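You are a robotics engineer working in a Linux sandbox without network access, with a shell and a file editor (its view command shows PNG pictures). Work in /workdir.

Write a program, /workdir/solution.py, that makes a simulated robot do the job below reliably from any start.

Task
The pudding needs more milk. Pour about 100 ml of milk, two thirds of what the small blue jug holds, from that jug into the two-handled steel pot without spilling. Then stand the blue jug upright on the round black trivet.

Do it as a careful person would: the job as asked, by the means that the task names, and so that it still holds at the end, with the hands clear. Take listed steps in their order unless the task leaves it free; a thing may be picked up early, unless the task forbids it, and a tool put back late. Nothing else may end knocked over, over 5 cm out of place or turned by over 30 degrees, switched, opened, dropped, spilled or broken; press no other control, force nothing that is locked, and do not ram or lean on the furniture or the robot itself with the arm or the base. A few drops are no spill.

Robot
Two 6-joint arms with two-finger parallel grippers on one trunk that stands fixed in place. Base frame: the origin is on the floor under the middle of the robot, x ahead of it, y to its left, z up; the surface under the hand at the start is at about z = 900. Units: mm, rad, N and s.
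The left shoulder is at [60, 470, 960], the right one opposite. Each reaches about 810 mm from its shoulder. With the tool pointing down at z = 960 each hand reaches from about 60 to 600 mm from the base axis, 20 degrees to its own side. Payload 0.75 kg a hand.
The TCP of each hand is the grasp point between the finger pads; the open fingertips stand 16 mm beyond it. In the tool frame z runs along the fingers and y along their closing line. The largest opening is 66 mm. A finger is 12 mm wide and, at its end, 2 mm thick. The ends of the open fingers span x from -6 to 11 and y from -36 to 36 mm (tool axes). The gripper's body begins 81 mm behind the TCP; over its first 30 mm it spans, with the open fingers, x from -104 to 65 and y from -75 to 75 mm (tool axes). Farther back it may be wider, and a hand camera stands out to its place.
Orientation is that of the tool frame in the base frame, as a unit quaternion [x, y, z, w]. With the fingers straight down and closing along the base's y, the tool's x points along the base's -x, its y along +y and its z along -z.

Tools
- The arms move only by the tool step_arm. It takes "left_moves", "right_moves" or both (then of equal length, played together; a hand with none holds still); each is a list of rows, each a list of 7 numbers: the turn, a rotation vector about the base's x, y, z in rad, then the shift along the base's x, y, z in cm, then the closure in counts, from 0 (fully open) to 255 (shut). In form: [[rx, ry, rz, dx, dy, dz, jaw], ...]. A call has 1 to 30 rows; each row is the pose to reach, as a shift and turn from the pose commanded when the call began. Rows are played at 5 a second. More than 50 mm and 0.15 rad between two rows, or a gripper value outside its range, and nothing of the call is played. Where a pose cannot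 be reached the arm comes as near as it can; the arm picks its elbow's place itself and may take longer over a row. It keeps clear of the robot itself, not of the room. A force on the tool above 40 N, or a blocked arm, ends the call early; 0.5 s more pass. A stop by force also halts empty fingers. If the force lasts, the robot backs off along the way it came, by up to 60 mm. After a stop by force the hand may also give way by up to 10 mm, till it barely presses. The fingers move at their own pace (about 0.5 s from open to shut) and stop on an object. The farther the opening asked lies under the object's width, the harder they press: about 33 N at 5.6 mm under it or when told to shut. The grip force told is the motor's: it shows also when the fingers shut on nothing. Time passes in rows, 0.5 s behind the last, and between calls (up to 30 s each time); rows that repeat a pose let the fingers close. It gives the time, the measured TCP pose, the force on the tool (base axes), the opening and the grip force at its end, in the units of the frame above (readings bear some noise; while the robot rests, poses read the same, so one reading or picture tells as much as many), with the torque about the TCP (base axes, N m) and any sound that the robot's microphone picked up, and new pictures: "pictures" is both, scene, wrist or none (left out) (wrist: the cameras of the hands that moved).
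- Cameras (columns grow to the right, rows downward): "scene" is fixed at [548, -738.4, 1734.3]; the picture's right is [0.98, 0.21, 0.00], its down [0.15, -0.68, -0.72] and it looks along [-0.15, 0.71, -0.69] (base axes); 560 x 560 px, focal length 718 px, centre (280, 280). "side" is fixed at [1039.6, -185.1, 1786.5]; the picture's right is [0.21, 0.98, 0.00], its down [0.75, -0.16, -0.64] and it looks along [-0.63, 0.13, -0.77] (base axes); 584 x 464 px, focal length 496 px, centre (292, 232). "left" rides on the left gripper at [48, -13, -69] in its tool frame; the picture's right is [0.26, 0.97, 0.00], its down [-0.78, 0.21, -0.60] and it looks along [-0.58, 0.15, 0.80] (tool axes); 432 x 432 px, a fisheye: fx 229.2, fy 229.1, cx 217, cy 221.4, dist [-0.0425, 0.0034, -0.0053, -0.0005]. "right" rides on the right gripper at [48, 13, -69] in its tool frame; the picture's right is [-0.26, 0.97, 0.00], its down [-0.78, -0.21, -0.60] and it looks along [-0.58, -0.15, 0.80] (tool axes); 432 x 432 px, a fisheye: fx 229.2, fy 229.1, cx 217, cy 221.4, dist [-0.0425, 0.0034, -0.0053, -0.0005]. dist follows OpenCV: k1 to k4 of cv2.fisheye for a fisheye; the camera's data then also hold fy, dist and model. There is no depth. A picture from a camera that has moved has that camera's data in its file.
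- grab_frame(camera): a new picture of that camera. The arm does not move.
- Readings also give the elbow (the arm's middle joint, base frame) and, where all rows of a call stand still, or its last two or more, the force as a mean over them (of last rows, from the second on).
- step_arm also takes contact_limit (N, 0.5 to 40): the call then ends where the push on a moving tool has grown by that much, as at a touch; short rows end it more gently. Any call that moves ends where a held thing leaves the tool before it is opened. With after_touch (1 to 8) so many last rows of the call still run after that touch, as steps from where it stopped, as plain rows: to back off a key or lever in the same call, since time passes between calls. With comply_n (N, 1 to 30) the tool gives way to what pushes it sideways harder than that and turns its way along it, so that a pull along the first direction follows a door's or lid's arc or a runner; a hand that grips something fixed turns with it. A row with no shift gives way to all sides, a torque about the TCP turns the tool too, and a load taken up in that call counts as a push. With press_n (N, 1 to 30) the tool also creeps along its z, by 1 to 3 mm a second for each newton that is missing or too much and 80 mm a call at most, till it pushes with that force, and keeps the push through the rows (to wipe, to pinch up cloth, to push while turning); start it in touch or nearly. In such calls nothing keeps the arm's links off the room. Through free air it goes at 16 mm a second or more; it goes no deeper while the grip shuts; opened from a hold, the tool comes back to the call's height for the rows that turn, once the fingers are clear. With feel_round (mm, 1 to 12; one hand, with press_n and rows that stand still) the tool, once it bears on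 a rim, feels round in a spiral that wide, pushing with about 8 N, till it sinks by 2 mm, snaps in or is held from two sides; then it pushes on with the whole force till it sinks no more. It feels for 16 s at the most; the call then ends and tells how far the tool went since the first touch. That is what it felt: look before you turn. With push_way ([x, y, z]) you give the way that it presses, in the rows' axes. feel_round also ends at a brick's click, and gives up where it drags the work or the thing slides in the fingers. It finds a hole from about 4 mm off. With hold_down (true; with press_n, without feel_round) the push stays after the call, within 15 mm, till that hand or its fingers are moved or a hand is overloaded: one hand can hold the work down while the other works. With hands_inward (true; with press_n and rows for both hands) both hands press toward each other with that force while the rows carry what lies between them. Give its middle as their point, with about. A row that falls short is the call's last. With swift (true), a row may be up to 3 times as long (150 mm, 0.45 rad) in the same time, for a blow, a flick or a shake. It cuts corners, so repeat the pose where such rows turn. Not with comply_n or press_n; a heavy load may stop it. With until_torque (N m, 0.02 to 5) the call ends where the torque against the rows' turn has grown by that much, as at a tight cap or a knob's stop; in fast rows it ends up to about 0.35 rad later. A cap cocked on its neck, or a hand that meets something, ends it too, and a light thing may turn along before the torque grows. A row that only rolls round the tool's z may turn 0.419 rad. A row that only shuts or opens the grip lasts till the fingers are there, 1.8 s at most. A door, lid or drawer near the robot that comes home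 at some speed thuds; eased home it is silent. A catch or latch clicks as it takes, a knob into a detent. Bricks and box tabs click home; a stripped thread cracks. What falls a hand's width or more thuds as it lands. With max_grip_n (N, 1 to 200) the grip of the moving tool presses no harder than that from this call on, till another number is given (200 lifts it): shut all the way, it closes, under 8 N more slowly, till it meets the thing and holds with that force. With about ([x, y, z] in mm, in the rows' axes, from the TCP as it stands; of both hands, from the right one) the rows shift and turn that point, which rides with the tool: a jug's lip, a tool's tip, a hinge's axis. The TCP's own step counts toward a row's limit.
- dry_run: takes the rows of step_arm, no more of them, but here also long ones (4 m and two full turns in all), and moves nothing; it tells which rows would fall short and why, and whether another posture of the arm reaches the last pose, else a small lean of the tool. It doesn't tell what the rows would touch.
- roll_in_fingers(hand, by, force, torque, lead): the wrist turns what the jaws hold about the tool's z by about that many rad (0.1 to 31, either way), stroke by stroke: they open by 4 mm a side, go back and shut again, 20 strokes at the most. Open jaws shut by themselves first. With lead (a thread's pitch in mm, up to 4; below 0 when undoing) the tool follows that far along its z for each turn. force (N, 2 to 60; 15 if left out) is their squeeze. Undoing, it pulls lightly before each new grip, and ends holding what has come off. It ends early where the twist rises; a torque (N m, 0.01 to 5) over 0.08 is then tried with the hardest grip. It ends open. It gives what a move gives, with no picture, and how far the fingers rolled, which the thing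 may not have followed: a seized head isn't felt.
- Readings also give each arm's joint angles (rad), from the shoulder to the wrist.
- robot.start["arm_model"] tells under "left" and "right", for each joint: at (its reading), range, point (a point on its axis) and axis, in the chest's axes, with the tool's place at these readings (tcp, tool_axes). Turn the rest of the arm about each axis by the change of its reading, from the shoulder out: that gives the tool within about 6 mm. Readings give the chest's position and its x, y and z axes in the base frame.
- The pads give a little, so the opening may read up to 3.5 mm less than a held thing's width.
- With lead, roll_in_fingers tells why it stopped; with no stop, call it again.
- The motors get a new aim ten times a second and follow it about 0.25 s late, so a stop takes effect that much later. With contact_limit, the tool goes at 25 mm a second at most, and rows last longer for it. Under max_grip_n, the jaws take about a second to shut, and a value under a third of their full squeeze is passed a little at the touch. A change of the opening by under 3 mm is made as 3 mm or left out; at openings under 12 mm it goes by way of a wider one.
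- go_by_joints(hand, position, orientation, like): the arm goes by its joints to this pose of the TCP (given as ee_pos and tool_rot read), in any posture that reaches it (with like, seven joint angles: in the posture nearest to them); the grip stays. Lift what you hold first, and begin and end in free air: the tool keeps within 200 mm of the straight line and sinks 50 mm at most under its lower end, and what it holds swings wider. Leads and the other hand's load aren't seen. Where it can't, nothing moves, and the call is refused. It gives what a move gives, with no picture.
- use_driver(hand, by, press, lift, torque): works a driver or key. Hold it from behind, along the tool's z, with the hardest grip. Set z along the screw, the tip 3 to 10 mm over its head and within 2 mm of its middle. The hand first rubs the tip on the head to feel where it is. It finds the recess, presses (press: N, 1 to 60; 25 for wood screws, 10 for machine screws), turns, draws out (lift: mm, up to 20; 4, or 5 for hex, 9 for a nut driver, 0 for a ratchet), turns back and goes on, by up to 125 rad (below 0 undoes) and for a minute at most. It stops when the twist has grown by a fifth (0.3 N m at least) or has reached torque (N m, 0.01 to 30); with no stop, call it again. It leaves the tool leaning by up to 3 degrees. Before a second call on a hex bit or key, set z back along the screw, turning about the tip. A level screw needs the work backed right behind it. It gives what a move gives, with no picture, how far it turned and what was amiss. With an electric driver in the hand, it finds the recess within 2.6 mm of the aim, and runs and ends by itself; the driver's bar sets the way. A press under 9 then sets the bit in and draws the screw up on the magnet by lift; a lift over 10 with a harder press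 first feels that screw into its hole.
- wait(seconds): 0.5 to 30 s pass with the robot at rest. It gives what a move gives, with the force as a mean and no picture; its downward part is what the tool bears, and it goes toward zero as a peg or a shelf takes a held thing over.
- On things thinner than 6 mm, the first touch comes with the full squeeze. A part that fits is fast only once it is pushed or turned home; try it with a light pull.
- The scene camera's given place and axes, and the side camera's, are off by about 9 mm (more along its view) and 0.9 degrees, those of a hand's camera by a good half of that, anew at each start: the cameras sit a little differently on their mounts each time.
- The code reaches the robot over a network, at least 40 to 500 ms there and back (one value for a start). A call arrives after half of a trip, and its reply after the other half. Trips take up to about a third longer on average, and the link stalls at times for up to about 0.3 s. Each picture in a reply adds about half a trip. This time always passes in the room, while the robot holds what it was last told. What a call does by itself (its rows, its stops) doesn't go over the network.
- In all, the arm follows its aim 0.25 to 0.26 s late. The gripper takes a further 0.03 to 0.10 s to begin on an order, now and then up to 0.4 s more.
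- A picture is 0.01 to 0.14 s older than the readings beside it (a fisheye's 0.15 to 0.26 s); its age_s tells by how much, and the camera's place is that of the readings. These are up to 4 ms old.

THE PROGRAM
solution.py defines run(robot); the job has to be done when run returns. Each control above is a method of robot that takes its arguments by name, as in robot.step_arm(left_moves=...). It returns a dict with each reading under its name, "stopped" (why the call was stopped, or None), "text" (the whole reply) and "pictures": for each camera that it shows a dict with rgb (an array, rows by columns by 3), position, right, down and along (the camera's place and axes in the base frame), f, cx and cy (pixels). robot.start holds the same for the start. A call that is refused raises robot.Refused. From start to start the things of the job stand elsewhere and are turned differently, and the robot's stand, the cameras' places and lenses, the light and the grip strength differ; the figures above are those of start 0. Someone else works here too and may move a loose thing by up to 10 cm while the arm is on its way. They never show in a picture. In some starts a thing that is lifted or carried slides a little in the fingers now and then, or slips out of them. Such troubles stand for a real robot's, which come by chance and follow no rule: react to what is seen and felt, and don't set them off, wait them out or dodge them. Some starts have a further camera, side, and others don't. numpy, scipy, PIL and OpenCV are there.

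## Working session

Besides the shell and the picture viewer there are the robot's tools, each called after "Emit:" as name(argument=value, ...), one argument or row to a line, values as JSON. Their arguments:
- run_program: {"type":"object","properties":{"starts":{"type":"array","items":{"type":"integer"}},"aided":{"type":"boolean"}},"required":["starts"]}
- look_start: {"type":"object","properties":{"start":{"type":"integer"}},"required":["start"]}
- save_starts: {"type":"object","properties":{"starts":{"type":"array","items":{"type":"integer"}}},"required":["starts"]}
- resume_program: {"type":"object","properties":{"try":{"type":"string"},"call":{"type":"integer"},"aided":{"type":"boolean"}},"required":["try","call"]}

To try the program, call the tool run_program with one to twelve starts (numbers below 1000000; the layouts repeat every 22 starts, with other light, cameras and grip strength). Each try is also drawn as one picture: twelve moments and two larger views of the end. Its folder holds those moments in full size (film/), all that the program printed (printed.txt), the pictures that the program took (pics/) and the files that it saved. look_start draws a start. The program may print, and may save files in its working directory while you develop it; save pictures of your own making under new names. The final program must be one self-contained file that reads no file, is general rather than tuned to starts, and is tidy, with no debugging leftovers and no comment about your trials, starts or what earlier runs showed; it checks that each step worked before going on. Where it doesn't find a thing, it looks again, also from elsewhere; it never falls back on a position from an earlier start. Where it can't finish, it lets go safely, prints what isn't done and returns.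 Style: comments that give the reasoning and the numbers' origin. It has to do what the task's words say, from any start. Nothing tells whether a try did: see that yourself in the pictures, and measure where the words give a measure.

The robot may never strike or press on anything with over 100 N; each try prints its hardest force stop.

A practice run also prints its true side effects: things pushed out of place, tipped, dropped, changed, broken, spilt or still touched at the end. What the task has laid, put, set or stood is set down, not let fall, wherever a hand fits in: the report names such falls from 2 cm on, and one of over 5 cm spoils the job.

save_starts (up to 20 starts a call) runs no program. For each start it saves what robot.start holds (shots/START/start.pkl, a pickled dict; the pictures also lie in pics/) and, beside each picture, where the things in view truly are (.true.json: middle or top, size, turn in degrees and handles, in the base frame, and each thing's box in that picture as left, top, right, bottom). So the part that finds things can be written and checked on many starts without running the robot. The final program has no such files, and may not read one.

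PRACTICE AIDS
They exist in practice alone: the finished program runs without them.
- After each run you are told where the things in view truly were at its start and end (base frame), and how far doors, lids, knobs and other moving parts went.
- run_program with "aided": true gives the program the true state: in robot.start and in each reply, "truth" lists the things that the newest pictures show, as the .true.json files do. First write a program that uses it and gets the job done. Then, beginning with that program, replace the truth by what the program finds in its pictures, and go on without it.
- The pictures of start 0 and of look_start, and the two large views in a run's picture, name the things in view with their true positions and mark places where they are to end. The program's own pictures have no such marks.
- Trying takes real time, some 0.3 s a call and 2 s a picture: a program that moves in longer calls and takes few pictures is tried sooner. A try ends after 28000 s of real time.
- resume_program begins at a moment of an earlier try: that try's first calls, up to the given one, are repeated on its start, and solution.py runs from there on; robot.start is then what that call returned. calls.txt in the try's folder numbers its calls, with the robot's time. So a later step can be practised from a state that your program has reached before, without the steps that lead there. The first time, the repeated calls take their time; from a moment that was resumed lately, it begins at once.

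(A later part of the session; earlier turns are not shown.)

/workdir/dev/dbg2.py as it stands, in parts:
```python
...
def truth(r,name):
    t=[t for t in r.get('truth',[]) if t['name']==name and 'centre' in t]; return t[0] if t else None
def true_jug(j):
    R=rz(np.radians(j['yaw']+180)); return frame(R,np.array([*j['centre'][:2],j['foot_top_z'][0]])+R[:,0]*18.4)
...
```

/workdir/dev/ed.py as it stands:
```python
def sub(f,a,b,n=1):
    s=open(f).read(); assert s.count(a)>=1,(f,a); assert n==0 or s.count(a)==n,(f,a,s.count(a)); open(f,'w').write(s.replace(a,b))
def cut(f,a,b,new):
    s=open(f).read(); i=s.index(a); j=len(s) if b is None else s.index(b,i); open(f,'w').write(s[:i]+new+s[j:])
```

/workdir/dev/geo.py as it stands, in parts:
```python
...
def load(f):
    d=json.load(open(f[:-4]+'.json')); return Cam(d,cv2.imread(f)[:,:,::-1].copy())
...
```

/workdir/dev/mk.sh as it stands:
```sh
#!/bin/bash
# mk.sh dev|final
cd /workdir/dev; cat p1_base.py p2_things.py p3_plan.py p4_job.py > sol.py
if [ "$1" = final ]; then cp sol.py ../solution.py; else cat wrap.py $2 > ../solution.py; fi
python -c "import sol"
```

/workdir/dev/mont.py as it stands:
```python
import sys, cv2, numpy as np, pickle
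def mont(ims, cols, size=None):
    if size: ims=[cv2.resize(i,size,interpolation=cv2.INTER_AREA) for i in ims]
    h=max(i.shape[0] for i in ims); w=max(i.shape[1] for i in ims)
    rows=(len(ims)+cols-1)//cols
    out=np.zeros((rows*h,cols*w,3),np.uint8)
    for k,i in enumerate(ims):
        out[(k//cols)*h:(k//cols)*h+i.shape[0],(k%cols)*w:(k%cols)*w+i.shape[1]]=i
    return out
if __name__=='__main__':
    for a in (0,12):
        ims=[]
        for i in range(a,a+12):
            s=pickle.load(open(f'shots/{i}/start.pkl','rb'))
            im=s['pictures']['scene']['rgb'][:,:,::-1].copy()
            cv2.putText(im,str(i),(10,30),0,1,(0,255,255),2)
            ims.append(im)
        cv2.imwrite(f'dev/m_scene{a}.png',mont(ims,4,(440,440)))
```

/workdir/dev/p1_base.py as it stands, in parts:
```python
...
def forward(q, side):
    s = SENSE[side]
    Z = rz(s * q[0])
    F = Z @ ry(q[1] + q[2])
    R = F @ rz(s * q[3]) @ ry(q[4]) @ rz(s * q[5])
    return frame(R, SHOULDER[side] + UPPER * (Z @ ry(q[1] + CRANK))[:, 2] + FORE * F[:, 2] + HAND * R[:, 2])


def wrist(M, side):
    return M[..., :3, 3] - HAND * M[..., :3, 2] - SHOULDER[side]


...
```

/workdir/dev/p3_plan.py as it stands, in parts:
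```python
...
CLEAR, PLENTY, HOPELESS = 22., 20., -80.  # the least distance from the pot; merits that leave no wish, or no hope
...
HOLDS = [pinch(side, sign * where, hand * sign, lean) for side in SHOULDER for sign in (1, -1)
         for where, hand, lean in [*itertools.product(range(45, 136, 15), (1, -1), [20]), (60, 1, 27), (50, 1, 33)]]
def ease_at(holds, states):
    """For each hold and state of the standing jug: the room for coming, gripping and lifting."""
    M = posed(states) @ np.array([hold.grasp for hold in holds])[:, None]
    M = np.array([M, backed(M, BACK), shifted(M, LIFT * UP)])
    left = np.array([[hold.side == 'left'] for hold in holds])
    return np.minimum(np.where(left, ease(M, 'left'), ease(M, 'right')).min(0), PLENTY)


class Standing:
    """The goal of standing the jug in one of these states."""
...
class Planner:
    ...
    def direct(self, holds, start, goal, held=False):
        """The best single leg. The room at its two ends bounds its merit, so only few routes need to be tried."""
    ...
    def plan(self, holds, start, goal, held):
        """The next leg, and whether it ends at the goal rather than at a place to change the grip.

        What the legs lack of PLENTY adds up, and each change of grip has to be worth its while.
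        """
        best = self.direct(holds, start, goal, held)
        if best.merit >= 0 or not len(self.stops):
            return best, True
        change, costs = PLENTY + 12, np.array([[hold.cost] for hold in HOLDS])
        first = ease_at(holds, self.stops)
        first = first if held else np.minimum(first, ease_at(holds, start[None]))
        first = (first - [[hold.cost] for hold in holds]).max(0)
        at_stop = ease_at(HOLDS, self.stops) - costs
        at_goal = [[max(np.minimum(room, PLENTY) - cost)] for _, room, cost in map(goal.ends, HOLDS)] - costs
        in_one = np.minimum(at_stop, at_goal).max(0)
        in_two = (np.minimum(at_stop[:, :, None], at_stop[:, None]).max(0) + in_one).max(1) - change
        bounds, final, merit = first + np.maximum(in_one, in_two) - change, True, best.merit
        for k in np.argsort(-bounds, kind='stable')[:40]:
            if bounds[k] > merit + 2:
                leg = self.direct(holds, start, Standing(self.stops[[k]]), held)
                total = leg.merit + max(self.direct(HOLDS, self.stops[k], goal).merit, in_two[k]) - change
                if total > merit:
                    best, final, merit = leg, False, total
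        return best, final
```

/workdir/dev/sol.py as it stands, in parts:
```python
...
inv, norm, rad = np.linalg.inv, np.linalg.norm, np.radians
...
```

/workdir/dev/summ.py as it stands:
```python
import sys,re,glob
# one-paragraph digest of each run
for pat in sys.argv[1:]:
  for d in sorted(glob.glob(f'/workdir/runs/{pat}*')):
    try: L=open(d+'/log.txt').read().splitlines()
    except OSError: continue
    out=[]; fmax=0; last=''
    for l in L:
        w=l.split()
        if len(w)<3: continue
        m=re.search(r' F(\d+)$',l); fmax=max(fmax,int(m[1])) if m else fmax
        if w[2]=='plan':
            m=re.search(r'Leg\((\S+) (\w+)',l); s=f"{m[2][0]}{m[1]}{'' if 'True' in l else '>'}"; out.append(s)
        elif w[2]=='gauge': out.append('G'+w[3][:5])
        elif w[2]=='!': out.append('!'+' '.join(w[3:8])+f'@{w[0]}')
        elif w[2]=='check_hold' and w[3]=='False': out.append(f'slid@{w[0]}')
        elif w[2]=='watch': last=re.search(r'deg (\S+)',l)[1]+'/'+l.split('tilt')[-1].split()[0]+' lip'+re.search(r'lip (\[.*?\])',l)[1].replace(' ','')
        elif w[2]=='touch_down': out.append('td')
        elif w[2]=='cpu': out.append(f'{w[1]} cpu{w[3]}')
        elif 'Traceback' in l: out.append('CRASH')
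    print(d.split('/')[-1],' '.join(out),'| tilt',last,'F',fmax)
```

```bash
cd /workdir/dev; python - <<'E'
from ed import *
p='p3_plan.py'
cut(p,'        change, costs = PLENTY',None,'''        change, final, merit = PLENTY + 12, True, best.merit
        onward = np.array([self.direct(HOLDS, stop, goal).merit for stop in self.stops])
        at_stop = ease_at(HOLDS, self.stops) - [[hold.cost] for hold in HOLDS]
        hops = np.minimum(at_stop[:, :, None], at_stop[:, None]).max(0)
        onward = np.maximum(onward, (hops + onward).max(1) - change) - change  # or by way of a second stop
        for stop, rest in sorted(zip(self.stops, onward), key=lambda pair: -pair[1]):
            if PLENTY + rest > merit + 2:
                leg = self.direct(holds, start, Standing(stop[None]), held)
                if leg.merit + rest > merit:
                    best, final, merit = leg, False, leg.merit + rest
        return best, final
''')
E
./mk.sh dev; python t8.py 0 7 13 18 9 | sed -E 's/\.( |\])/\1/g; s/  +/ /g'
```

```text
0 d556 [l 19 e27 w-60 l21 [346 0]] [r 20 e21 w-90 l21 POUR] [r 20 e27 w-90 l21 [346 0]] [l 12 e19 w-75 l21 [584 285]] 2.2 0.0
7 d665 [l 17 e25 w105 l21 [346 84]] [l 17 e27 w-45 l21 [346 0]] [r 20 e27 w-90 l21 POUR] [r 19 e39 w-90 l21 [346 -42]] [l -27 e-1 w50 l33 [629 210]] 4.3 40.0
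13 d643 [l 13 e18 w-90 l21 [346 0]] [r 20 e21 w-90 l21 POUR] [r 17 e17 w-90 l21 [346 0]] [l -7 e20 w50 l33 [606 214]] 3.2 40.0
18 d626 [l -9 e4 w90 l21 POUR] [l 19 e42 w90 l21 [346 84]] [l -0 e18 w50 l33 [638 288]] 4.0 20.0
9 d594 [l 0 e11 w90 l21 POUR] [l 4 e20 w90 l21 [581 282]] 0.0 40.0
```

Emit:
run_program(
  starts=[29,35,40,6],
  aided=true,
)

```text
start 29: the program ran to its end; ended at 398 s after 264 calls; force stops 1, the hardest at 40 N; side effects: cream jug is still touched; picture: runs/017_start29/film.png
truly, at the start (base frame, mm): milk jug middle [445.0, 123.0, 950.0], turned -103.0 degrees; steel pot middle [580.0, -120.0, 951.0], turned -90.0 degrees; trivet top [665.0, 193.0, 918.0], turned -87.0 degrees; ramekin middle [647.0, -445.0, 932.0], turned -90.0 degrees; ramekin middle [647.0, -575.0, 932.0], turned -53.0 degrees
truly, at the end (base frame, mm): milk jug middle [640.0, 219.0, 983.0], turned 5.0 degrees; steel pot middle [580.0, -120.0, 951.0], turned -90.0 degrees; trivet top [665.0, 193.0, 918.0], turned -87.0 degrees; trivet middle [665.0, 193.0, 909.0], turned -87.0 degrees; flour bowl middle [840.0, 185.0, 924.0], turned -84.0 degrees; cocoa bowl middle [855.0, 70.0, 924.0], turned -85.0 degrees; oven temperature dial middle [585.0, 431.0, 808.0], turned to 0.0 degrees (shut 0.0, open 260.0); top baking drawer unit drawer middle [529.0, -22.0, 779.0], slid to 0.0 (shut 0.0, open 470.0); medium burner cap middle [820.0, 437.0, 931.0], turned -90.0 degrees; medium burner crown middle [820.0, 437.0, 923.0], turned -90.0 degrees; pan support middle [820.0, 437.0, 931.0], turned -90.0 degrees; front right knob middle [693.0, 517.0, 921.0], turned to 0.0 degrees (shut 0.0, open 160.0); starch bowl middle [955.0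, 180.0, 924.0], turned -98.0 degrees; back right knob middle [693.0, 570.0, 921.0], turned to 0.0 degrees (shut 0.0, open 160.0); glass of sugar middle [990.0, 55.0, 946.0], turned -90.0 degrees; kitchen scale middle [835.0, -155.0, 909.0], turned -88.0 degrees
truly, parts that move: top baking drawer unit drawer slides from 0 (shut) to 470 (open) mm: 0 at the start, 0 to 0 on the way, 0 at the end; oven temperature dial turns from 0 (shut) to 260 (open) degrees: 0 at the start, 0 to 0 on the way, 0 at the end; front right knob turns from 0 (shut) to 160 (open) degrees: 0 at the start, 0 to 0 on the way, 0 at the end; second baking drawer unit drawer slides from 0 (shut) to 470 (open) mm: 0 at the start, 0 to 0 on the way, 0 at the end; kitchen scale tare button slides from 0 (shut) to 2 (open) mm: -0 at the start, -0 to -0 on the way, -0 at the end; back right knob turns from 0 (shut) to 160 (open) degrees: 0 at the start, 0 to 0 on the way, 0 at the end; back left knob turns from 0 (shut) to 160 (open) degrees: 0 at the start, 0 to 0 on the way, 0 at the end; front left knob turns from 0 (shut) to 160 (open) degrees: 0 at the start, 0 to 0 on the way, 0 at the end
Hitch: stopped in row 11 (left hand): the force on the tool passed its limit at 40 N (the readings are from after the stop); the commanded pose is now the measured one.
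Giving up: the arms cannot reach far enough.
Giving up: the arms cannot reach far enough.
Done: about 102 of 100 ml are poured.
Not done: the jug does not stand on the trivet.

start 35: the program ran to its end; ended at 335 s after 238 calls; force stops 0; side effects: none; picture: runs/017_start35/film.png
truly, at the start (base frame, mm): milk jug middle [404.0, 173.0, 950.0], turned -144.0 degrees; steel pot middle [580.0, -70.0, 951.0], turned -90.0 degrees; trivet top [642.0, 197.0, 918.0], turned -94.0 degrees; ramekin middle [647.0, -525.0, 932.0], turned -53.0 degrees; ramekin middle [647.0, -395.0, 932.0], turned -90.0 degrees
truly, at the end (base frame, mm): milk jug middle [623.0, 193.0, 968.0], turned -16.0 degrees; steel pot middle [580.0, -70.0, 951.0], turned -90.0 degrees; trivet top [642.0, 197.0, 918.0], turned -94.0 degrees; ramekin middle [647.0, -525.0, 932.0], turned -53.0 degrees; ramekin middle [647.0, -395.0, 932.0], turned -90.0 degrees
truly, parts that move: top baking drawer unit drawer slides from 0 (shut) to 470 (open) mm: 0 at the start, 0 to 0 on the way, 0 at the end; oven temperature dial turns from 0 (shut) to 260 (open) degrees: 0 at the start, 0 to 0 on the way, 0 at the end; second baking drawer unit drawer slides from 0 (shut) to 470 (open) mm: 0 at the start, 0 to 0 on the way, 0 at the end; kitchen scale tare button slides from 0 (shut) to 2 (open) mm: -0 at the start, -0 to -0 on the way, -0 at the end; front right knob turns from 0 (shut) to 160 (open) degrees: 0 at the start, 0 to 0 on the way, 0 at the end; back right knob turns from 0 (shut) to 160 (open) degrees: 0 at the start, 0 to 0 on the way, 0 at the end; back left knob turns from 0 (shut) to 160 (open) degrees: 0 at the start, 0 to 0 on the way, 0 at the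 end
Done: about 100 of 100 ml are poured.
Done: the jug stands on the trivet.

start 40: the program ran to its end; ended at 318 s after 179 calls; force stops 0; side effects: none; picture: runs/017_start40/film.png
truly, at the start (base frame, mm): milk jug middle [370.0, 75.0, 950.0], turned -128.0 degrees; steel pot middle [580.0, -20.0, 951.0], turned -90.0 degrees; trivet top [657.0, 282.0, 918.0], turned 102.0 degrees; ramekin middle [647.0, -475.0, 932.0], turned -53.0 degrees; ramekin middle [647.0, -345.0, 932.0], turned -90.0 degrees; ramekin middle [647.0, -605.0, 932.0], turned -16.0 degrees
truly, at the end (base frame, mm): milk jug middle [641.0, 299.0, 968.0], turned 14.0 degrees; steel pot middle [580.0, -20.0, 951.0], turned -90.0 degrees; trivet top [657.0, 282.0, 918.0], turned 102.0 degrees; ramekin middle [647.0, -475.0, 932.0], turned -53.0 degrees; ramekin middle [647.0, -345.0, 932.0], turned -90.0 degrees; ramekin middle [647.0, -605.0, 932.0], turned -16.0 degrees
truly, parts that move: top baking drawer unit drawer slides from 0 (shut) to 470 (open) mm: 0 at the start, 0 to 0 on the way, 0 at the end; second baking drawer unit drawer slides from 0 (shut) to 470 (open) mm: 0 at the start, 0 to 0 on the way, 0 at the end; kitchen scale tare button slides from 0 (shut) to 2 (open) mm: -0 at the start, -0 to -0 on the way, -0 at the end; oven temperature dial turns from 0 (shut) to 260 (open) degrees: 0 at the start, 0 to 0 on the way, 0 at the end; front right knob turns from 0 (shut) to 160 (open) degrees: 0 at the start, 0 to 0 on the way, 0 at the end; back right knob turns from 0 (shut) to 160 (open) degrees: 0 at the start, 0 to 0 on the way, 0 at the end
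Done: about 96 of 100 ml are poured.
Done: the jug stands on the trivet.

start 6: the program ran to its end; ended at 347 s after 242 calls; force stops 0; side effects: none; picture: runs/017_start6/film.png
truly, at the start (base frame, mm): milk jug middle [294.0, 162.0, 950.0], turned -118.0 degrees; steel pot middle [530.0, -70.0, 951.0], turned -90.0 degrees; trivet top [619.0, 235.0, 918.0], turned 104.0 degrees; ramekin middle [597.0, -525.0, 932.0], turned -53.0 degrees; ramekin middle [597.0, -395.0, 932.0], turned -90.0 degrees; ramekin middle [597.0, -655.0, 932.0], turned -16.0 degrees; wooden tray middle [662.0, -525.0, 931.0], turned -90.0 degrees; trivet middle [619.0, 235.0, 909.0], turned 104.0 degrees
truly, at the end (base frame, mm): milk jug middle [614.0, 234.0, 968.0], turned -16.0 degrees; steel pot middle [530.0, -70.0, 951.0], turned -90.0 degrees; trivet top [619.0, 235.0, 918.0], turned 104.0 degrees; ramekin middle [597.0, -525.0, 932.0], turned -53.0 degrees; ramekin middle [597.0, -395.0, 932.0], turned -90.0 degrees; ramekin middle [597.0, -655.0, 932.0], turned -16.0 degrees; oven temperature dial middle [535.0, 481.0, 808.0], turned to 0.0 degrees (shut 0.0, open 260.0); front right knob middle [643.0, 567.0, 921.0], turned to 0.0 degrees (shut 0.0, open 160.0); wooden tray middle [662.0, -525.0, 931.0], turned -90.0 degrees; back right knob middle [643.0, 620.0, 921.0], turned to 0.0 degrees (shut 0.0, open 160.0)
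truly, parts that move: top baking drawer unit drawer slides from 0 (shut) to 470 (open) mm: 0 at the start, 0 to 0 on the way, 0 at the end; oven temperature dial turns from 0 (shut) to 260 (open) degrees: 0 at the start, 0 to 0 on the way, 0 at the end; front right knob turns from 0 (shut) to 160 (open) degrees: 0 at the start, 0 to 0 on the way, 0 at the end; back right knob turns from 0 (shut) to 160 (open) degrees: 0 at the start, 0 to 0 on the way, 0 at the end; second baking drawer unit drawer slides from 0 (shut) to 470 (open) mm: 0 at the start, 0 to 0 on the way, 0 at the end; kitchen scale tare button slides from 0 (shut) to 2 (open) mm: -0 at the start, -0 to -0 on the way, -0 at the end; back left knob turns from 0 (shut) to 160 (open) degrees: 0 at the start, 0 to 0 on the way, 0 at the end
Done: about 102 of 100 ml are poured.
Done: the jug stands on the trivet.
```

```bash
cd /workdir/dev; python summ.py 017; grep -E "check_hold|touch_down|sight|plan|survey|!" ../runs/017_start29/log.txt | tail -16 | sed -E 's/askew.*mid/mid/' | cut -c1-190; for s in 35 40 6; do echo; grep -E "check_hold|touch_down|sight" ../runs/017_start$s/log.txt | tail -3 | sed -E 's/askew.*mid/mid/' | cut -c1-190; done; grep -E "plan|sight|check_hold False" ../runs/017_start6/log.txt | cut -c1-150
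```

```text
017_start29 G152.1 l6> l20> slid@35 td l11> l12> td r19> slid@116 r19> slid@120 td r18 r18 r19> td G50.33 l-13 l-64 l-86> l-86 398s cpu28 | tilt 72.8/72 lip[-13.-10.69.] F 37
017_start35 G150.1 l19> l16> slid@27 td l19> l16> td r20 r17 r18> td G50.25 l-9 l-7 td 335s cpu25 | tilt 72.3/72 lip[-13.-10.67.] F 29
017_start40 G147.9 l19> l19> td l-16 l-15 l19> td G52.01 l-2 l-0 td 318s cpu21 | tilt 72.8/73 lip[-37.31.75.] F 28
017_start6 G150.3 l19> l19> slid@35 td l20> l20> td r20 r20 r19> td G48.67 l5 l12 td 347s cpu24 | tilt 72.6/73 lip[-16.-10.72.] F 29
244 371s check_hold True grasp [14.1 22.6 80. ] [-152.4   52.6   35.6] open 6.6 mid [375. -36. 953.] yaw 15 tilt 3.8 | true [371.0, -40.0, 953.0] yaw 11.0 tilt 4 F26
248 375s check_hold True grasp [17.4 21.5 80.2] [-153.9   53.1   32.8] open 5.3 mid [383. -39. 970.] yaw 15 tilt 2.6 | true [379.0, -44.0, 969.0] yaw 4.0 tilt 2 F31
249 375s survey True pot [ 584. -116. 1001.] trivet [662. 202. 918.] | [[580.0, -120.0, 951.0], [665.0, 193.0, 909.0]]
249 375s plan (Leg(-64 left [17.4 21.5 80.2] [-153.9   53.1   32.8] to [ 625.46  218.27 1018.     -2.88    0.  ]), True) 
251 380s check_hold True grasp [17.  21.5 80.3] [-153.9   53.    32.3] open 5.3 mid [433.  11. 962.] yaw 15 tilt 1.8 | true [430.0, 6.0, 962.0] yaw 4.0 tilt 1 F33
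252 380s survey True pot [ 586. -120. 1001.] trivet [664. 198. 918.] | [[580.0, -120.0, 951.0], [665.0, 193.0, 909.0]]
254 385s check_hold True grasp [17.6 21.4 80.9] [-156.4   53.7   27.2] open 4.6 mid [492.  67. 973.] yaw 15 tilt 5.0 | true [489.0, 62.0, 971.0] yaw 5.0 tilt 5 F31
255 385s survey True pot [ 588. -120. 1001.] trivet [666. 198. 918.] | [[580.0, -120.0, 951.0], [665.0, 193.0, 909.0]]
257 389s check_hold True grasp [18.1 21.6 80.3] [-156.5   54.    27.9] open 4.6 mid [543. 129. 984.] yaw 15 tilt 0.4 | true [541.0, 123.0, 982.0] yaw 4.0 tilt 0 F32
258 389s survey True pot [ 590. -120. 1001.] trivet [668. 198. 918.] | [[580.0, -120.0, 951.0], [665.0, 193.0, 909.0]]
260 393s check_hold True grasp [18.3 21.6 80.2] [-156.4   53.9   28.3] open 4.6 mid [595. 175. 985.] yaw 15 tilt 0.5 | true [592.0, 170.0, 983.0] yaw 5.0 tilt 1 F37
261 393s survey True pot [ 592. -120. 1001.] trivet [668. 198. 918.] | [[580.0, -120.0, 951.0], [665.0, 193.0, 909.0]]
263 398s check_hold True grasp [17.1 21.6 80.1] [-156.6   53.6   27.8] open 4.6 mid [642. 223. 987.] yaw 15 tilt 0.3 | true [640.0, 219.0, 983.0] yaw 5.0 tilt 1 F11
264 398s survey True pot [ 590. -122. 1001.] trivet [670. 196. 918.] | [[580.0, -120.0, 951.0], [665.0, 193.0, 909.0]]
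264 398s plan (Leg(-86 left [17.1 21.6 80.1] [-156.6   53.6   27.8] to [ 360.    -44.   1000.     -2.88    0.  ]), False) 
264 398s plan (Leg(-86 left [17.1 21.6 80.1] [-156.6   53.6   27.8] to [ 360.     40.   1000.     -2.88    0.  ]), True) 

217 311s check_hold True grasp [17.9 19.1 87.1] [-151.5   53.9   40.3] open 4.7 mid [631. 211. 983.] yaw -0 tilt 0.4 | true [632.0, 210.0, 987.0] yaw -7.0 tilt 1 F25
231 325s touch_down None [ 584.79  179.13 1011.62] [1.6, -1.7, -4.5]
236 330s sight [605.9 198.8 918. ] [  0.1  -1.2 174.2] mid [624. 195. 968.] yaw -6 tilt 0.0 | true [623.0, 193.0, 968.0] yaw -16.0 tilt 0 F29

159 287s check_hold True grasp [16.7 20.8 83.8] [-153.1   52.6   36.9] open 5.2 mid [648. 299. 985.] yaw 15 tilt 0.5 | true [642.0, 301.0, 984.0] yaw 14.0 tilt 2 F27
172 304s touch_down None [ 616.75  269.1  1003.23] [4.7, -0.5, -3.4]
177 312s sight [626.7 298.2 918.7] [   1.1    3.9 -172.4] mid [644. 294. 968.] yaw 8 tilt 0.0 | true [641.0, 299.0, 968.0] yaw 14.0 tilt 0 F27

224 326s check_hold True grasp [18.2 19.3 85.8] [-151.9   53.6   39.7] open 5.0 mid [622. 239. 983.] yaw -0 tilt 0.4 | true [620.0, 238.0, 980.0] yaw -6.0 tilt 1 F28
235 337s touch_down None [ 582.85  217.54 1006.55] [10.5, -3.2, -1.4]
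240 342s sight [599.  238.4 920.1] [ -0.8   0.1 178.1] mid [616. 238. 968.] yaw -2 tilt 0.0 | true [614.0, 234.0, 968.0] yaw -16.0 tilt 0 F28
3 4s sight [298.2 179.4 897.5] [ 0.1 -0.4 60. ] mid [288. 163. 950.] yaw -120 tilt 0.0 | true [294.0, 162.0, 950.0] yaw -118.0 tilt 0 F16
7 13s plan (Leg(19 left [  0.  -27.3  84.5] [ -1.2 159.9  -7. ] to [ 312.     -2.   1000.     -1.83    0.  ]), False) 
10 24s sight [301.7 178.7 898.5] [ 0.   0.7 60.8] mid [294. 163. 950.] yaw -119 tilt 0.0 | true [294.0, 162.0, 950.0] yaw -118.0 tilt 0 F21
28 41s plan (Leg(19 left [  2.3 -26.9  84.1] [ -4.5 159.5  -7.2] to [ 312.     -2.   1000.     -1.57    0.  ]), False) 
35 54s check_hold False grasp [  2.8 -27.8 101.4] [-12.3 162.1   0.4] open 4.0 askew [ 0.2   0.12 -0.  ] [-0.   -0.01 -0.08] mid [297.  72. 952.] yaw 
52 72s sight [309.6  49.2 899.6] [  0.1   0.  -43.3] mid [296.  61. 950.] yaw 137 tilt 0.0 | true [296.0, 62.0, 950.0] yaw 138.0 tilt 0 F24
53 72s plan (Leg(20 left [ 13.7 -23.6  84.5] [-42.4 153.7   0.6] to [ 312.     -2.   1000.     -1.57    0.  ]), False) 
55 76s sight [310.3  50.1 898.9] [  0.2   0.1 -43.4] mid [297.  62. 950.] yaw 137 tilt 0.0 | true [296.0, 62.0, 950.0] yaw 138.0 tilt 0 F22
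73 93s plan (Leg(20 left [ 13.5 -22.9  84.9] [-40.5 154.2  -1.1] to [ 312.     -2.   1000.     -1.57    0.  ]), False) 
90 115s sight [314.7  -5.7 899.4] [ -0.1  -0.2 -89.9] mid [315.  13. 950.] yaw 90 tilt 0.0 | true [314.0, 14.0, 950.0] yaw 91.0 tilt 0 F26
91 115s plan (Leg(20 right [  0.  -27.3  84.5] [172.4  -1.3 -30.4] to [ 525.36  -77.21 1100.48   -2.01    1.26]), True) 
95 128s sight [317.2 -20.2 895.7] [ -3.4  -2.1 -88.1] mid [319.   8. 950.] yaw 92 tilt 0.0 | true [314.0, 14.0, 950.0] yaw 91.0 tilt 0 F21
117 150s plan (Leg(20 right [  0.6 -26.5  82.8] [170.5   2.2 -28.4] to [ 529.37  -79.16 1099.33   -2.02    1.26]), True) 
154 229s plan (Leg(19 right [  3.  -25.8  83.5] [170.7   6.7 -23.6] to [ 312.     -2.   1000.     -2.88    0.  ]), False) 
179 262s sight [312.6 -11.7 899.5] [  -1.6   -4.9 -165.5] mid [332.   2. 950.] yaw 14 tilt 0.0 | true [321.0, 13.0, 950.0] yaw 15.0 tilt 0 F29
182 270s sight [297.4  -2.1 886.1] [  -2.4   -3.7 -162.4] mid [320.  14. 950.] yaw 18 tilt 0.0 | true [321.0, 13.0, 950.0] yaw 15.0 tilt 0 F22
183 270s plan (Leg(5 left [17.5 20.9 86.5] [-150.    52.4   41.9] to [ 612.8   233.93 1018.     -3.14    0.  ]), True) 
188 286s sight [304.4   8.  898.4] [  -0.6    0.4 -165.6] mid [324.  12. 950.] yaw 14 tilt 0.0 | true [321.0, 13.0, 950.0] yaw 15.0 tilt 0 F17
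210 307s plan (Leg(12 left [18.7 19.6 86. ] [-152.2   53.4   40.3] to [ 605.6   237.83 1018.     -3.14    0.  ]), True) 
240 342s sight [599.  238.4 920.1] [ -0.8   0.1 178.1] mid [616. 238. 968.] yaw -2 tilt 0.0 | true [614.0, 234.0, 968.0] yaw -16.0 tilt 0 F28
```

```bash
cd /workdir/dev; cat > t20.py <<'E'
from dbg2 import *
run,side,a,b=sys.argv[1],sys.argv[2],int(sys.argv[3]),int(sys.argv[4])
L=pickle.load(open(f'/workdir/runs/{run}/log.pkl','rb'))
for i,(k,arg,r) in enumerate(L):
    if a<=i<=b:
        if side+'_joint angles' in r:
            M=forward(np.delete(r[side+'_joint angles'],2),side)
            rows=arg.get(side+'_moves',[[0]*7])
            print(i,len(rows),np.round(np.array(rows[-1][3:6])*10,1),'tcp',M[:3,3].round(1),'z',M[:3,2].round(3),'w',norm(wrist(M,side)).round(),r[side+'_gripper_width'],r[side+'_contact_force'])
        t=truth(r,'milk jug')
        if t: print(i,'    true axis',true_jug(t)[:3,3].round(),t['yaw'],t['tilt'])
E
python t20.py 016_start18 left 219 236; echo; python t20.py 017_start29 left 228 246; grep -E "^2[34][0-9] .*(fit_jug|sight|plan)" ../runs/017_start29/log.txt | cut -c1-150
```

```text
219 13 [65.8 39.9  0.5] tcp [ 614.9  258.7 1016.2] z [ 0.44 -0.29 -0.85] w 541.0 6.2 [-21.2, 5.7, -8.3]
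219     true axis [624. 283. 933.] -4.0 4
220     true axis [624. 283. 933.] -4.0 4
221     true axis [624. 283. 933.] -4.0 4
222     true axis [624. 283. 933.] -4.0 4
223 3 [-7.4  3.4 12.3] tcp [ 611.2  260.2 1008.4] z [ 0.43 -0.29 -0.86] w 537.0 6.2 [24.3, -8.3, 1.7]
223     true axis [620. 285. 926.] -4.0 3
224 2 [-2.   1.1  6. ] tcp [ 609.6  261.4 1014.4] z [ 0.44 -0.29 -0.85] w 536.0 6.2 [24.8, -9.8, 1.5]
224     true axis [619. 286. 931.] -4.0 4
225 2 [  2.2  -0.8 -21.7] tcp [ 609.   261.6 1008.8] z [ 0.43 -0.29 -0.85] w 533.0 6.2 [9.7, -4.7, 3.3]
225     true axis [618. 286. 926.] -4.0 4
226 2 [ 0.1 -0.1 -4. ] tcp [ 609.1  261.6 1006. ] z [ 0.44 -0.29 -0.85] w 532.0 6.2 [9.8, -3.8, 3.5]
226     true axis [619. 286. 923.] -4.0 4
227 2 [ 0.1 -0.1 -4. ] tcp [ 609.   261.6 1002.6] z [ 0.44 -0.29 -0.85] w 530.0 6.2 [9.2, -3.9, 3.3]
227     true axis [618. 286. 920.] -4.0 4
228 2 [ 0.1 -0.1 -4. ] tcp [609.4 262.7 999.5] z [ 0.44 -0.29 -0.85] w 528.0 6.2 [9.0, -3.9, 4.7]
228     true axis [618. 286. 916.] -4.0 4
229 2 [ 0.1 -0.1 -4. ] tcp [609.8 262.4 999.7] z [ 0.45 -0.29 -0.85] w 527.0 6.2 [12.8, -5.3, 10.0]
229     true axis [619. 286. 916.] -4.0 5
230 2 [ 0.1 -0.1 -4. ] tcp [610.2 262.4 999.8] z [ 0.45 -0.3  -0.84] w 526.0 6.2 [11.7, -5.0, 11.6]
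230     true axis [619. 286. 916.] -4.0 5
231 2 [-0.7  0.2 20. ] tcp [609.6 262.6 999.9] z [ 0.45 -0.29 -0.84] w 527.0 6.0 [-1.3, 0.5, -6.5]
231     true axis [619. 287. 916.] -4.0 5
232 6 [0. 0. 0.] tcp [ 609.5  261.8 1002. ] z [ 0.45 -0.3  -0.84] w 527.0 27.1 [1.9, -1.7, -4.5]
232     true axis [611. 284. 917.] -29.0 3
233     true axis [611. 284. 917.] -29.0 3
234 5 [-14.9   2.   25.7] tcp [ 598.8  265.  1027.9] z [ 0.48 -0.3  -0.83] w 522.0 27.1 [20.8, -5.6, 3.5]
234     true axis [611. 282. 918.] -30.0 0
235 7 [-20.6  16.3  31.2] tcp [ 578.2  278.4 1060. ] z [ 0.47 -0.29 -0.83] w 518.0 27.1 [13.3, -3.4, -1.9]
235     true axis [611. 282. 918.] -30.0 0
236     true axis [611. 282. 918.] -30.0 0

228     true axis [356. -43. 900.] 12.0 0
229 9 [ 34.5 -10.2 -33.5] tcp [ 328.1  -49.6 1019.4] z [ 0.44 -0.31 -0.84] w 542.0 26.8 [-8.7, 21.2, -5.4]
229     true axis [356. -43. 900.] 12.0 0
230 2 [-2.   0.4  1.4] tcp [ 329.2  -48.8 1021.6] z [ 0.44 -0.3  -0.85] w 545.0 26.8 [-8.5, 23.7, -7.7]
230     true axis [356. -43. 900.] 12.0 0
231 2 [-3.4 -0.1 12.9] tcp [ 327.5  -53.3 1021.6] z [ 0.44 -0.32 -0.84] w 545.0 26.8 [8.5, -20.3, 5.3]
231     true axis [356. -43. 900.] 12.0 0
232 2 [ 5.   7.3 -0.9] tcp [ 330.5  -48.  1015.1] z [ 0.44 -0.3  -0.85] w 542.0 26.8 [8.9, -24.5, 4.1]
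232     true axis [356. -43. 900.] 12.0 0
233     true axis [356. -43. 900.] 12.0 0
234 5 [ 10.9 -16.4 -25.8] tcp [ 338.6  -58.1 1006.7] z [ 0.46 -0.3  -0.84] w 548.0 26.8 [-9.8, 22.6, -5.2]
234     true axis [356. -43. 900.] 12.0 0
235 2 [-0.4 -1.2 -6. ] tcp [ 338.6  -60.2 1002.1] z [ 0.44 -0.31 -0.84] w 548.0 26.8 [-6.7, 11.2, -0.1]
235     true axis [356. -43. 900.] 12.0 0
236 2 [-1.2  2.3 -1.2] tcp [ 339.1  -58.4 1000.6] z [ 0.45 -0.29 -0.84] w 548.0 26.8 [-4.9, 14.4, -1.9]
236     true axis [356. -43. 900.] 12.0 0
237     true axis [356. -43. 900.] 12.0 0
238 5 [ 11.2  -7.5 -16. ] tcp [349.2 -64.9 988.4] z [ 0.45 -0.3  -0.84] w 552.0 26.6 [-7.4, 16.5, -1.0]
238     true axis [356. -43. 900.] 12.0 0
239 2 [-4.9 -0.1 -4.8] tcp [348.6 -65.2 987. ] z [ 0.44 -0.3  -0.84] w 552.0 26.8 [-3.5, 12.2, 2.1]
239     true axis [355. -43. 900.] 12.0 0
240 2 [ 0.8  0.5 -1.9] tcp [348.9 -65.  986.7] z [ 0.46 -0.29 -0.84] w 552.0 26.6 [-3.4, 10.8, 3.3]
240     true axis [355. -42. 900.] 13.0 1
241 2 [ 1.4 -1.  -1.9] tcp [346.6 -66.3 980.5] z [ 0.43 -0.29 -0.85] w 552.0 26.6 [-6.1, 14.3, 2.2]
241     true axis [353. -40. 898.] 13.0 4
242     true axis [353. -40. 898.] 13.0 4
243 6 [0. 0. 0.] tcp [346.9 -66.  980.2] z [ 0.43 -0.29 -0.85] w 552.0 6.6 [-5.3, 11.8, 3.7]
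243     true axis [353. -44. 898.] 11.0 4
244     true axis [353. -44. 898.] 11.0 4
245 5 [ 3.8  2.5 14.7] tcp [348.9 -63.5 984.1] z [ 0.37 -0.26 -0.89] w 565.0 5.3 [-12.3, 26.7, -10.6]
245     true axis [357. -41. 904.] 5.0 1
246 2 [ 2.  -0.6 30.4] tcp [351.6 -65.2 992.8] z [ 0.37 -0.27 -0.89] w 568.0 5.3 [-5.1, 8.8, -12.2]
246     true axis [360. -42. 912.] 4.0 2
233 359s fit_jug ([359.  -39.9 897.8] [  -1.1    0.3 -165.5], 0.953) 
237 364s fit_jug ([357.8 -40.2 897.9] [  -1.7    0.6 -165.1], 0.982) 
242 369s fit_jug ([357.9 -39.9 900. ] [   2.6   -4.4 -165.2], 0.919) 
244 371s fit_jug ([358.3 -41.5 900.2] [   3.5   -1.5 -165.2], 0.986) 
248 375s fit_jug ([364.8 -44.2 917.8] [   1.    -2.1 -165. ], 1.000) 
249 375s plan (Leg(-64 left [17.4 21.5 80.2] [-153.9   53.1   32.8] to [ 625.46  218.27 1018.     -2.88    0.  ]), True) 
```

```bash
cd /workdir/dev; awk '$1>=104 && $1<=140' ../runs/017_start29/log.txt | grep -E "check_hold|plan|sight|touch" | sed -E 's/askew.*mid/mid/' | cut -c1-190; echo; awk '$1>=24 && $1<=52' ../runs/017_start6/log.txt | grep -E "check_hold|plan|sight|touch" | sed -E 's/askew.*mid/mid/' | cut -c1-190;  echo; awk '$1>=20 && $1<=45' ../runs/017_start35/log.txt | grep -E "check_hold|plan|sight|touch" | sed -E 's/askew.*mid/mid/' | cut -c1-190
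```

```text
111 152s check_hold True grasp [13.4 22.7 82.9] [ 39.4 155.1   3.7] open 4.8 mid [364. -24. 952.] yaw -77 tilt 2.3 | true [361.0, -26.0, 950.0] yaw -81.0 tilt 1 F22
116 158s check_hold False grasp [14.  23.  91.3] [ 47.8 160.   -4.5] open 4.0 mid [365. -16. 951.] yaw -68 tilt 8.3 | true [362.0, -18.0, 951.0] yaw -72.0 tilt 8 F27
117 158s plan (Leg(19 right [14.  23.  91.3] [ 47.8 160.   -4.5] to [ 360.    -86.   1000.     -3.14    0.  ]), False) 
120 166s check_hold False grasp [14.  23.  91.3] [ 47.9 159.7  -4.7] open 4.0 mid [380. -86. 969.] yaw 0 tilt 0.5 | true [380.0, -88.0, 969.0] yaw -4.0 tilt 1 F26
128 176s touch_down None [ 346.97 -110.14  989.74] [13.3, 15.7, 4.3]
133 181s sight [363.3 -92.  895.3] [   2.7   -4.4 -179.9] mid [377. -84. 950.] yaw 0 tilt 0.0 | true [376.0, -86.0, 950.0] yaw -3.0 tilt 0 F23
134 181s plan (Leg(18 right [  0.  -27.3  84.5] [172.4  -1.3 -30.4] to [ 575.58 -118.36 1100.1    -2.11    1.25]), True) 
137 190s sight [371.5 -94.1 901.3] [ -3.9   5.8 179.2] mid [383. -84. 950.] yaw -1 tilt 0.0 | true [376.0, -86.0, 950.0] yaw -3.0 tilt 0 F20

24 38s check_hold True grasp [  2.5 -26.7  83.8] [ -4.4 159.6  -7.5] open 5.3 mid [293. 164. 951.] yaw -121 tilt 0.9 | true [293.0, 163.0, 950.0] yaw -120.0 tilt 0 F19
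27 41s check_hold True grasp [  2.3 -26.9  84.1] [ -4.5 159.5  -7.2] open 5.3 mid [295. 163. 970.] yaw -120 tilt 0.5 | true [296.0, 162.0, 969.0] yaw -118.0 tilt 1 F13
28 41s plan (Leg(19 left [  2.3 -26.9  84.1] [ -4.5 159.5  -7.2] to [ 312.     -2.   1000.     -1.57    0.  ]), False) 
31 48s check_hold True grasp [  2.7 -26.4  84.5] [ -7.4 161.5  -7.8] open 5.0 mid [289. 119. 966.] yaw -168 tilt 2.1 | true [289.0, 117.0, 966.0] yaw -167.0 tilt 2 F21
35 54s check_hold False grasp [  2.8 -27.8 101.4] [-12.3 162.1   0.4] open 4.0 mid [297.  72. 952.] yaw 138 tilt 5.7 | true [296.0, 71.0, 952.0] yaw 139.0 tilt 6 F20
47 67s touch_down None [ 293.33   31.41 1003.4 ] [7.6, -18.0, 4.7]
52 72s sight [309.6  49.2 899.6] [  0.1   0.  -43.3] mid [296.  61. 950.] yaw 137 tilt 0.0 | true [296.0, 62.0, 950.0] yaw 138.0 tilt 0 F24

21 35s check_hold True grasp [  2.7 -26.   84.6] [ -7.2 159.8  -8.3] open 5.0 mid [405. 171. 950.] yaw -146 tilt 1.3 | true [405.0, 175.0, 950.0] yaw -147.0 tilt 0 F18
23 36s check_hold True grasp [  2.8 -26.   84.6] [ -6.9 160.1  -7.7] open 5.1 mid [405. 170. 966.] yaw -143 tilt 0.4 | true [405.0, 173.0, 965.0] yaw -143.0 tilt 1 F13
24 36s plan (Leg(16 left [  2.8 -26.   84.6] [ -6.9 160.1  -7.7] to [ 354.     -2.   1000.     -1.57    0.  ]), False) 
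27 43s check_hold False grasp [  1.1 -28.5  96.2] [ -9.8 159.7   1.9] open 4.1 mid [385. 124. 953.] yaw 174 tilt 5.8 | true [385.0, 127.0, 952.0] yaw 173.0 tilt 6 F21
36 52s touch_down None [ 404.18   92.47 1002.4 ] [-4.4, 5.4, -5.7]
41 57s sight [411.8 120.8 904.4] [-0.2 -2.  -4.7] mid [388. 123. 950.] yaw 175 tilt 0.0 | true [388.0, 125.0, 950.0] yaw 174.0 tilt 0 F26
42 57s plan (Leg(19 left [  7.1 -26.4  84.5] [-22.  158.   -3.2] to [ 354.     -2.   1000.     -1.83    0.  ]), False) 
44 60s sight [412.2 122.2 903. ] [-0.  -1.8 -4.2] mid [389. 124. 950.] yaw 176 tilt 0.0 | true [388.0, 125.0, 950.0] yaw 174.0 tilt 0 F18
```

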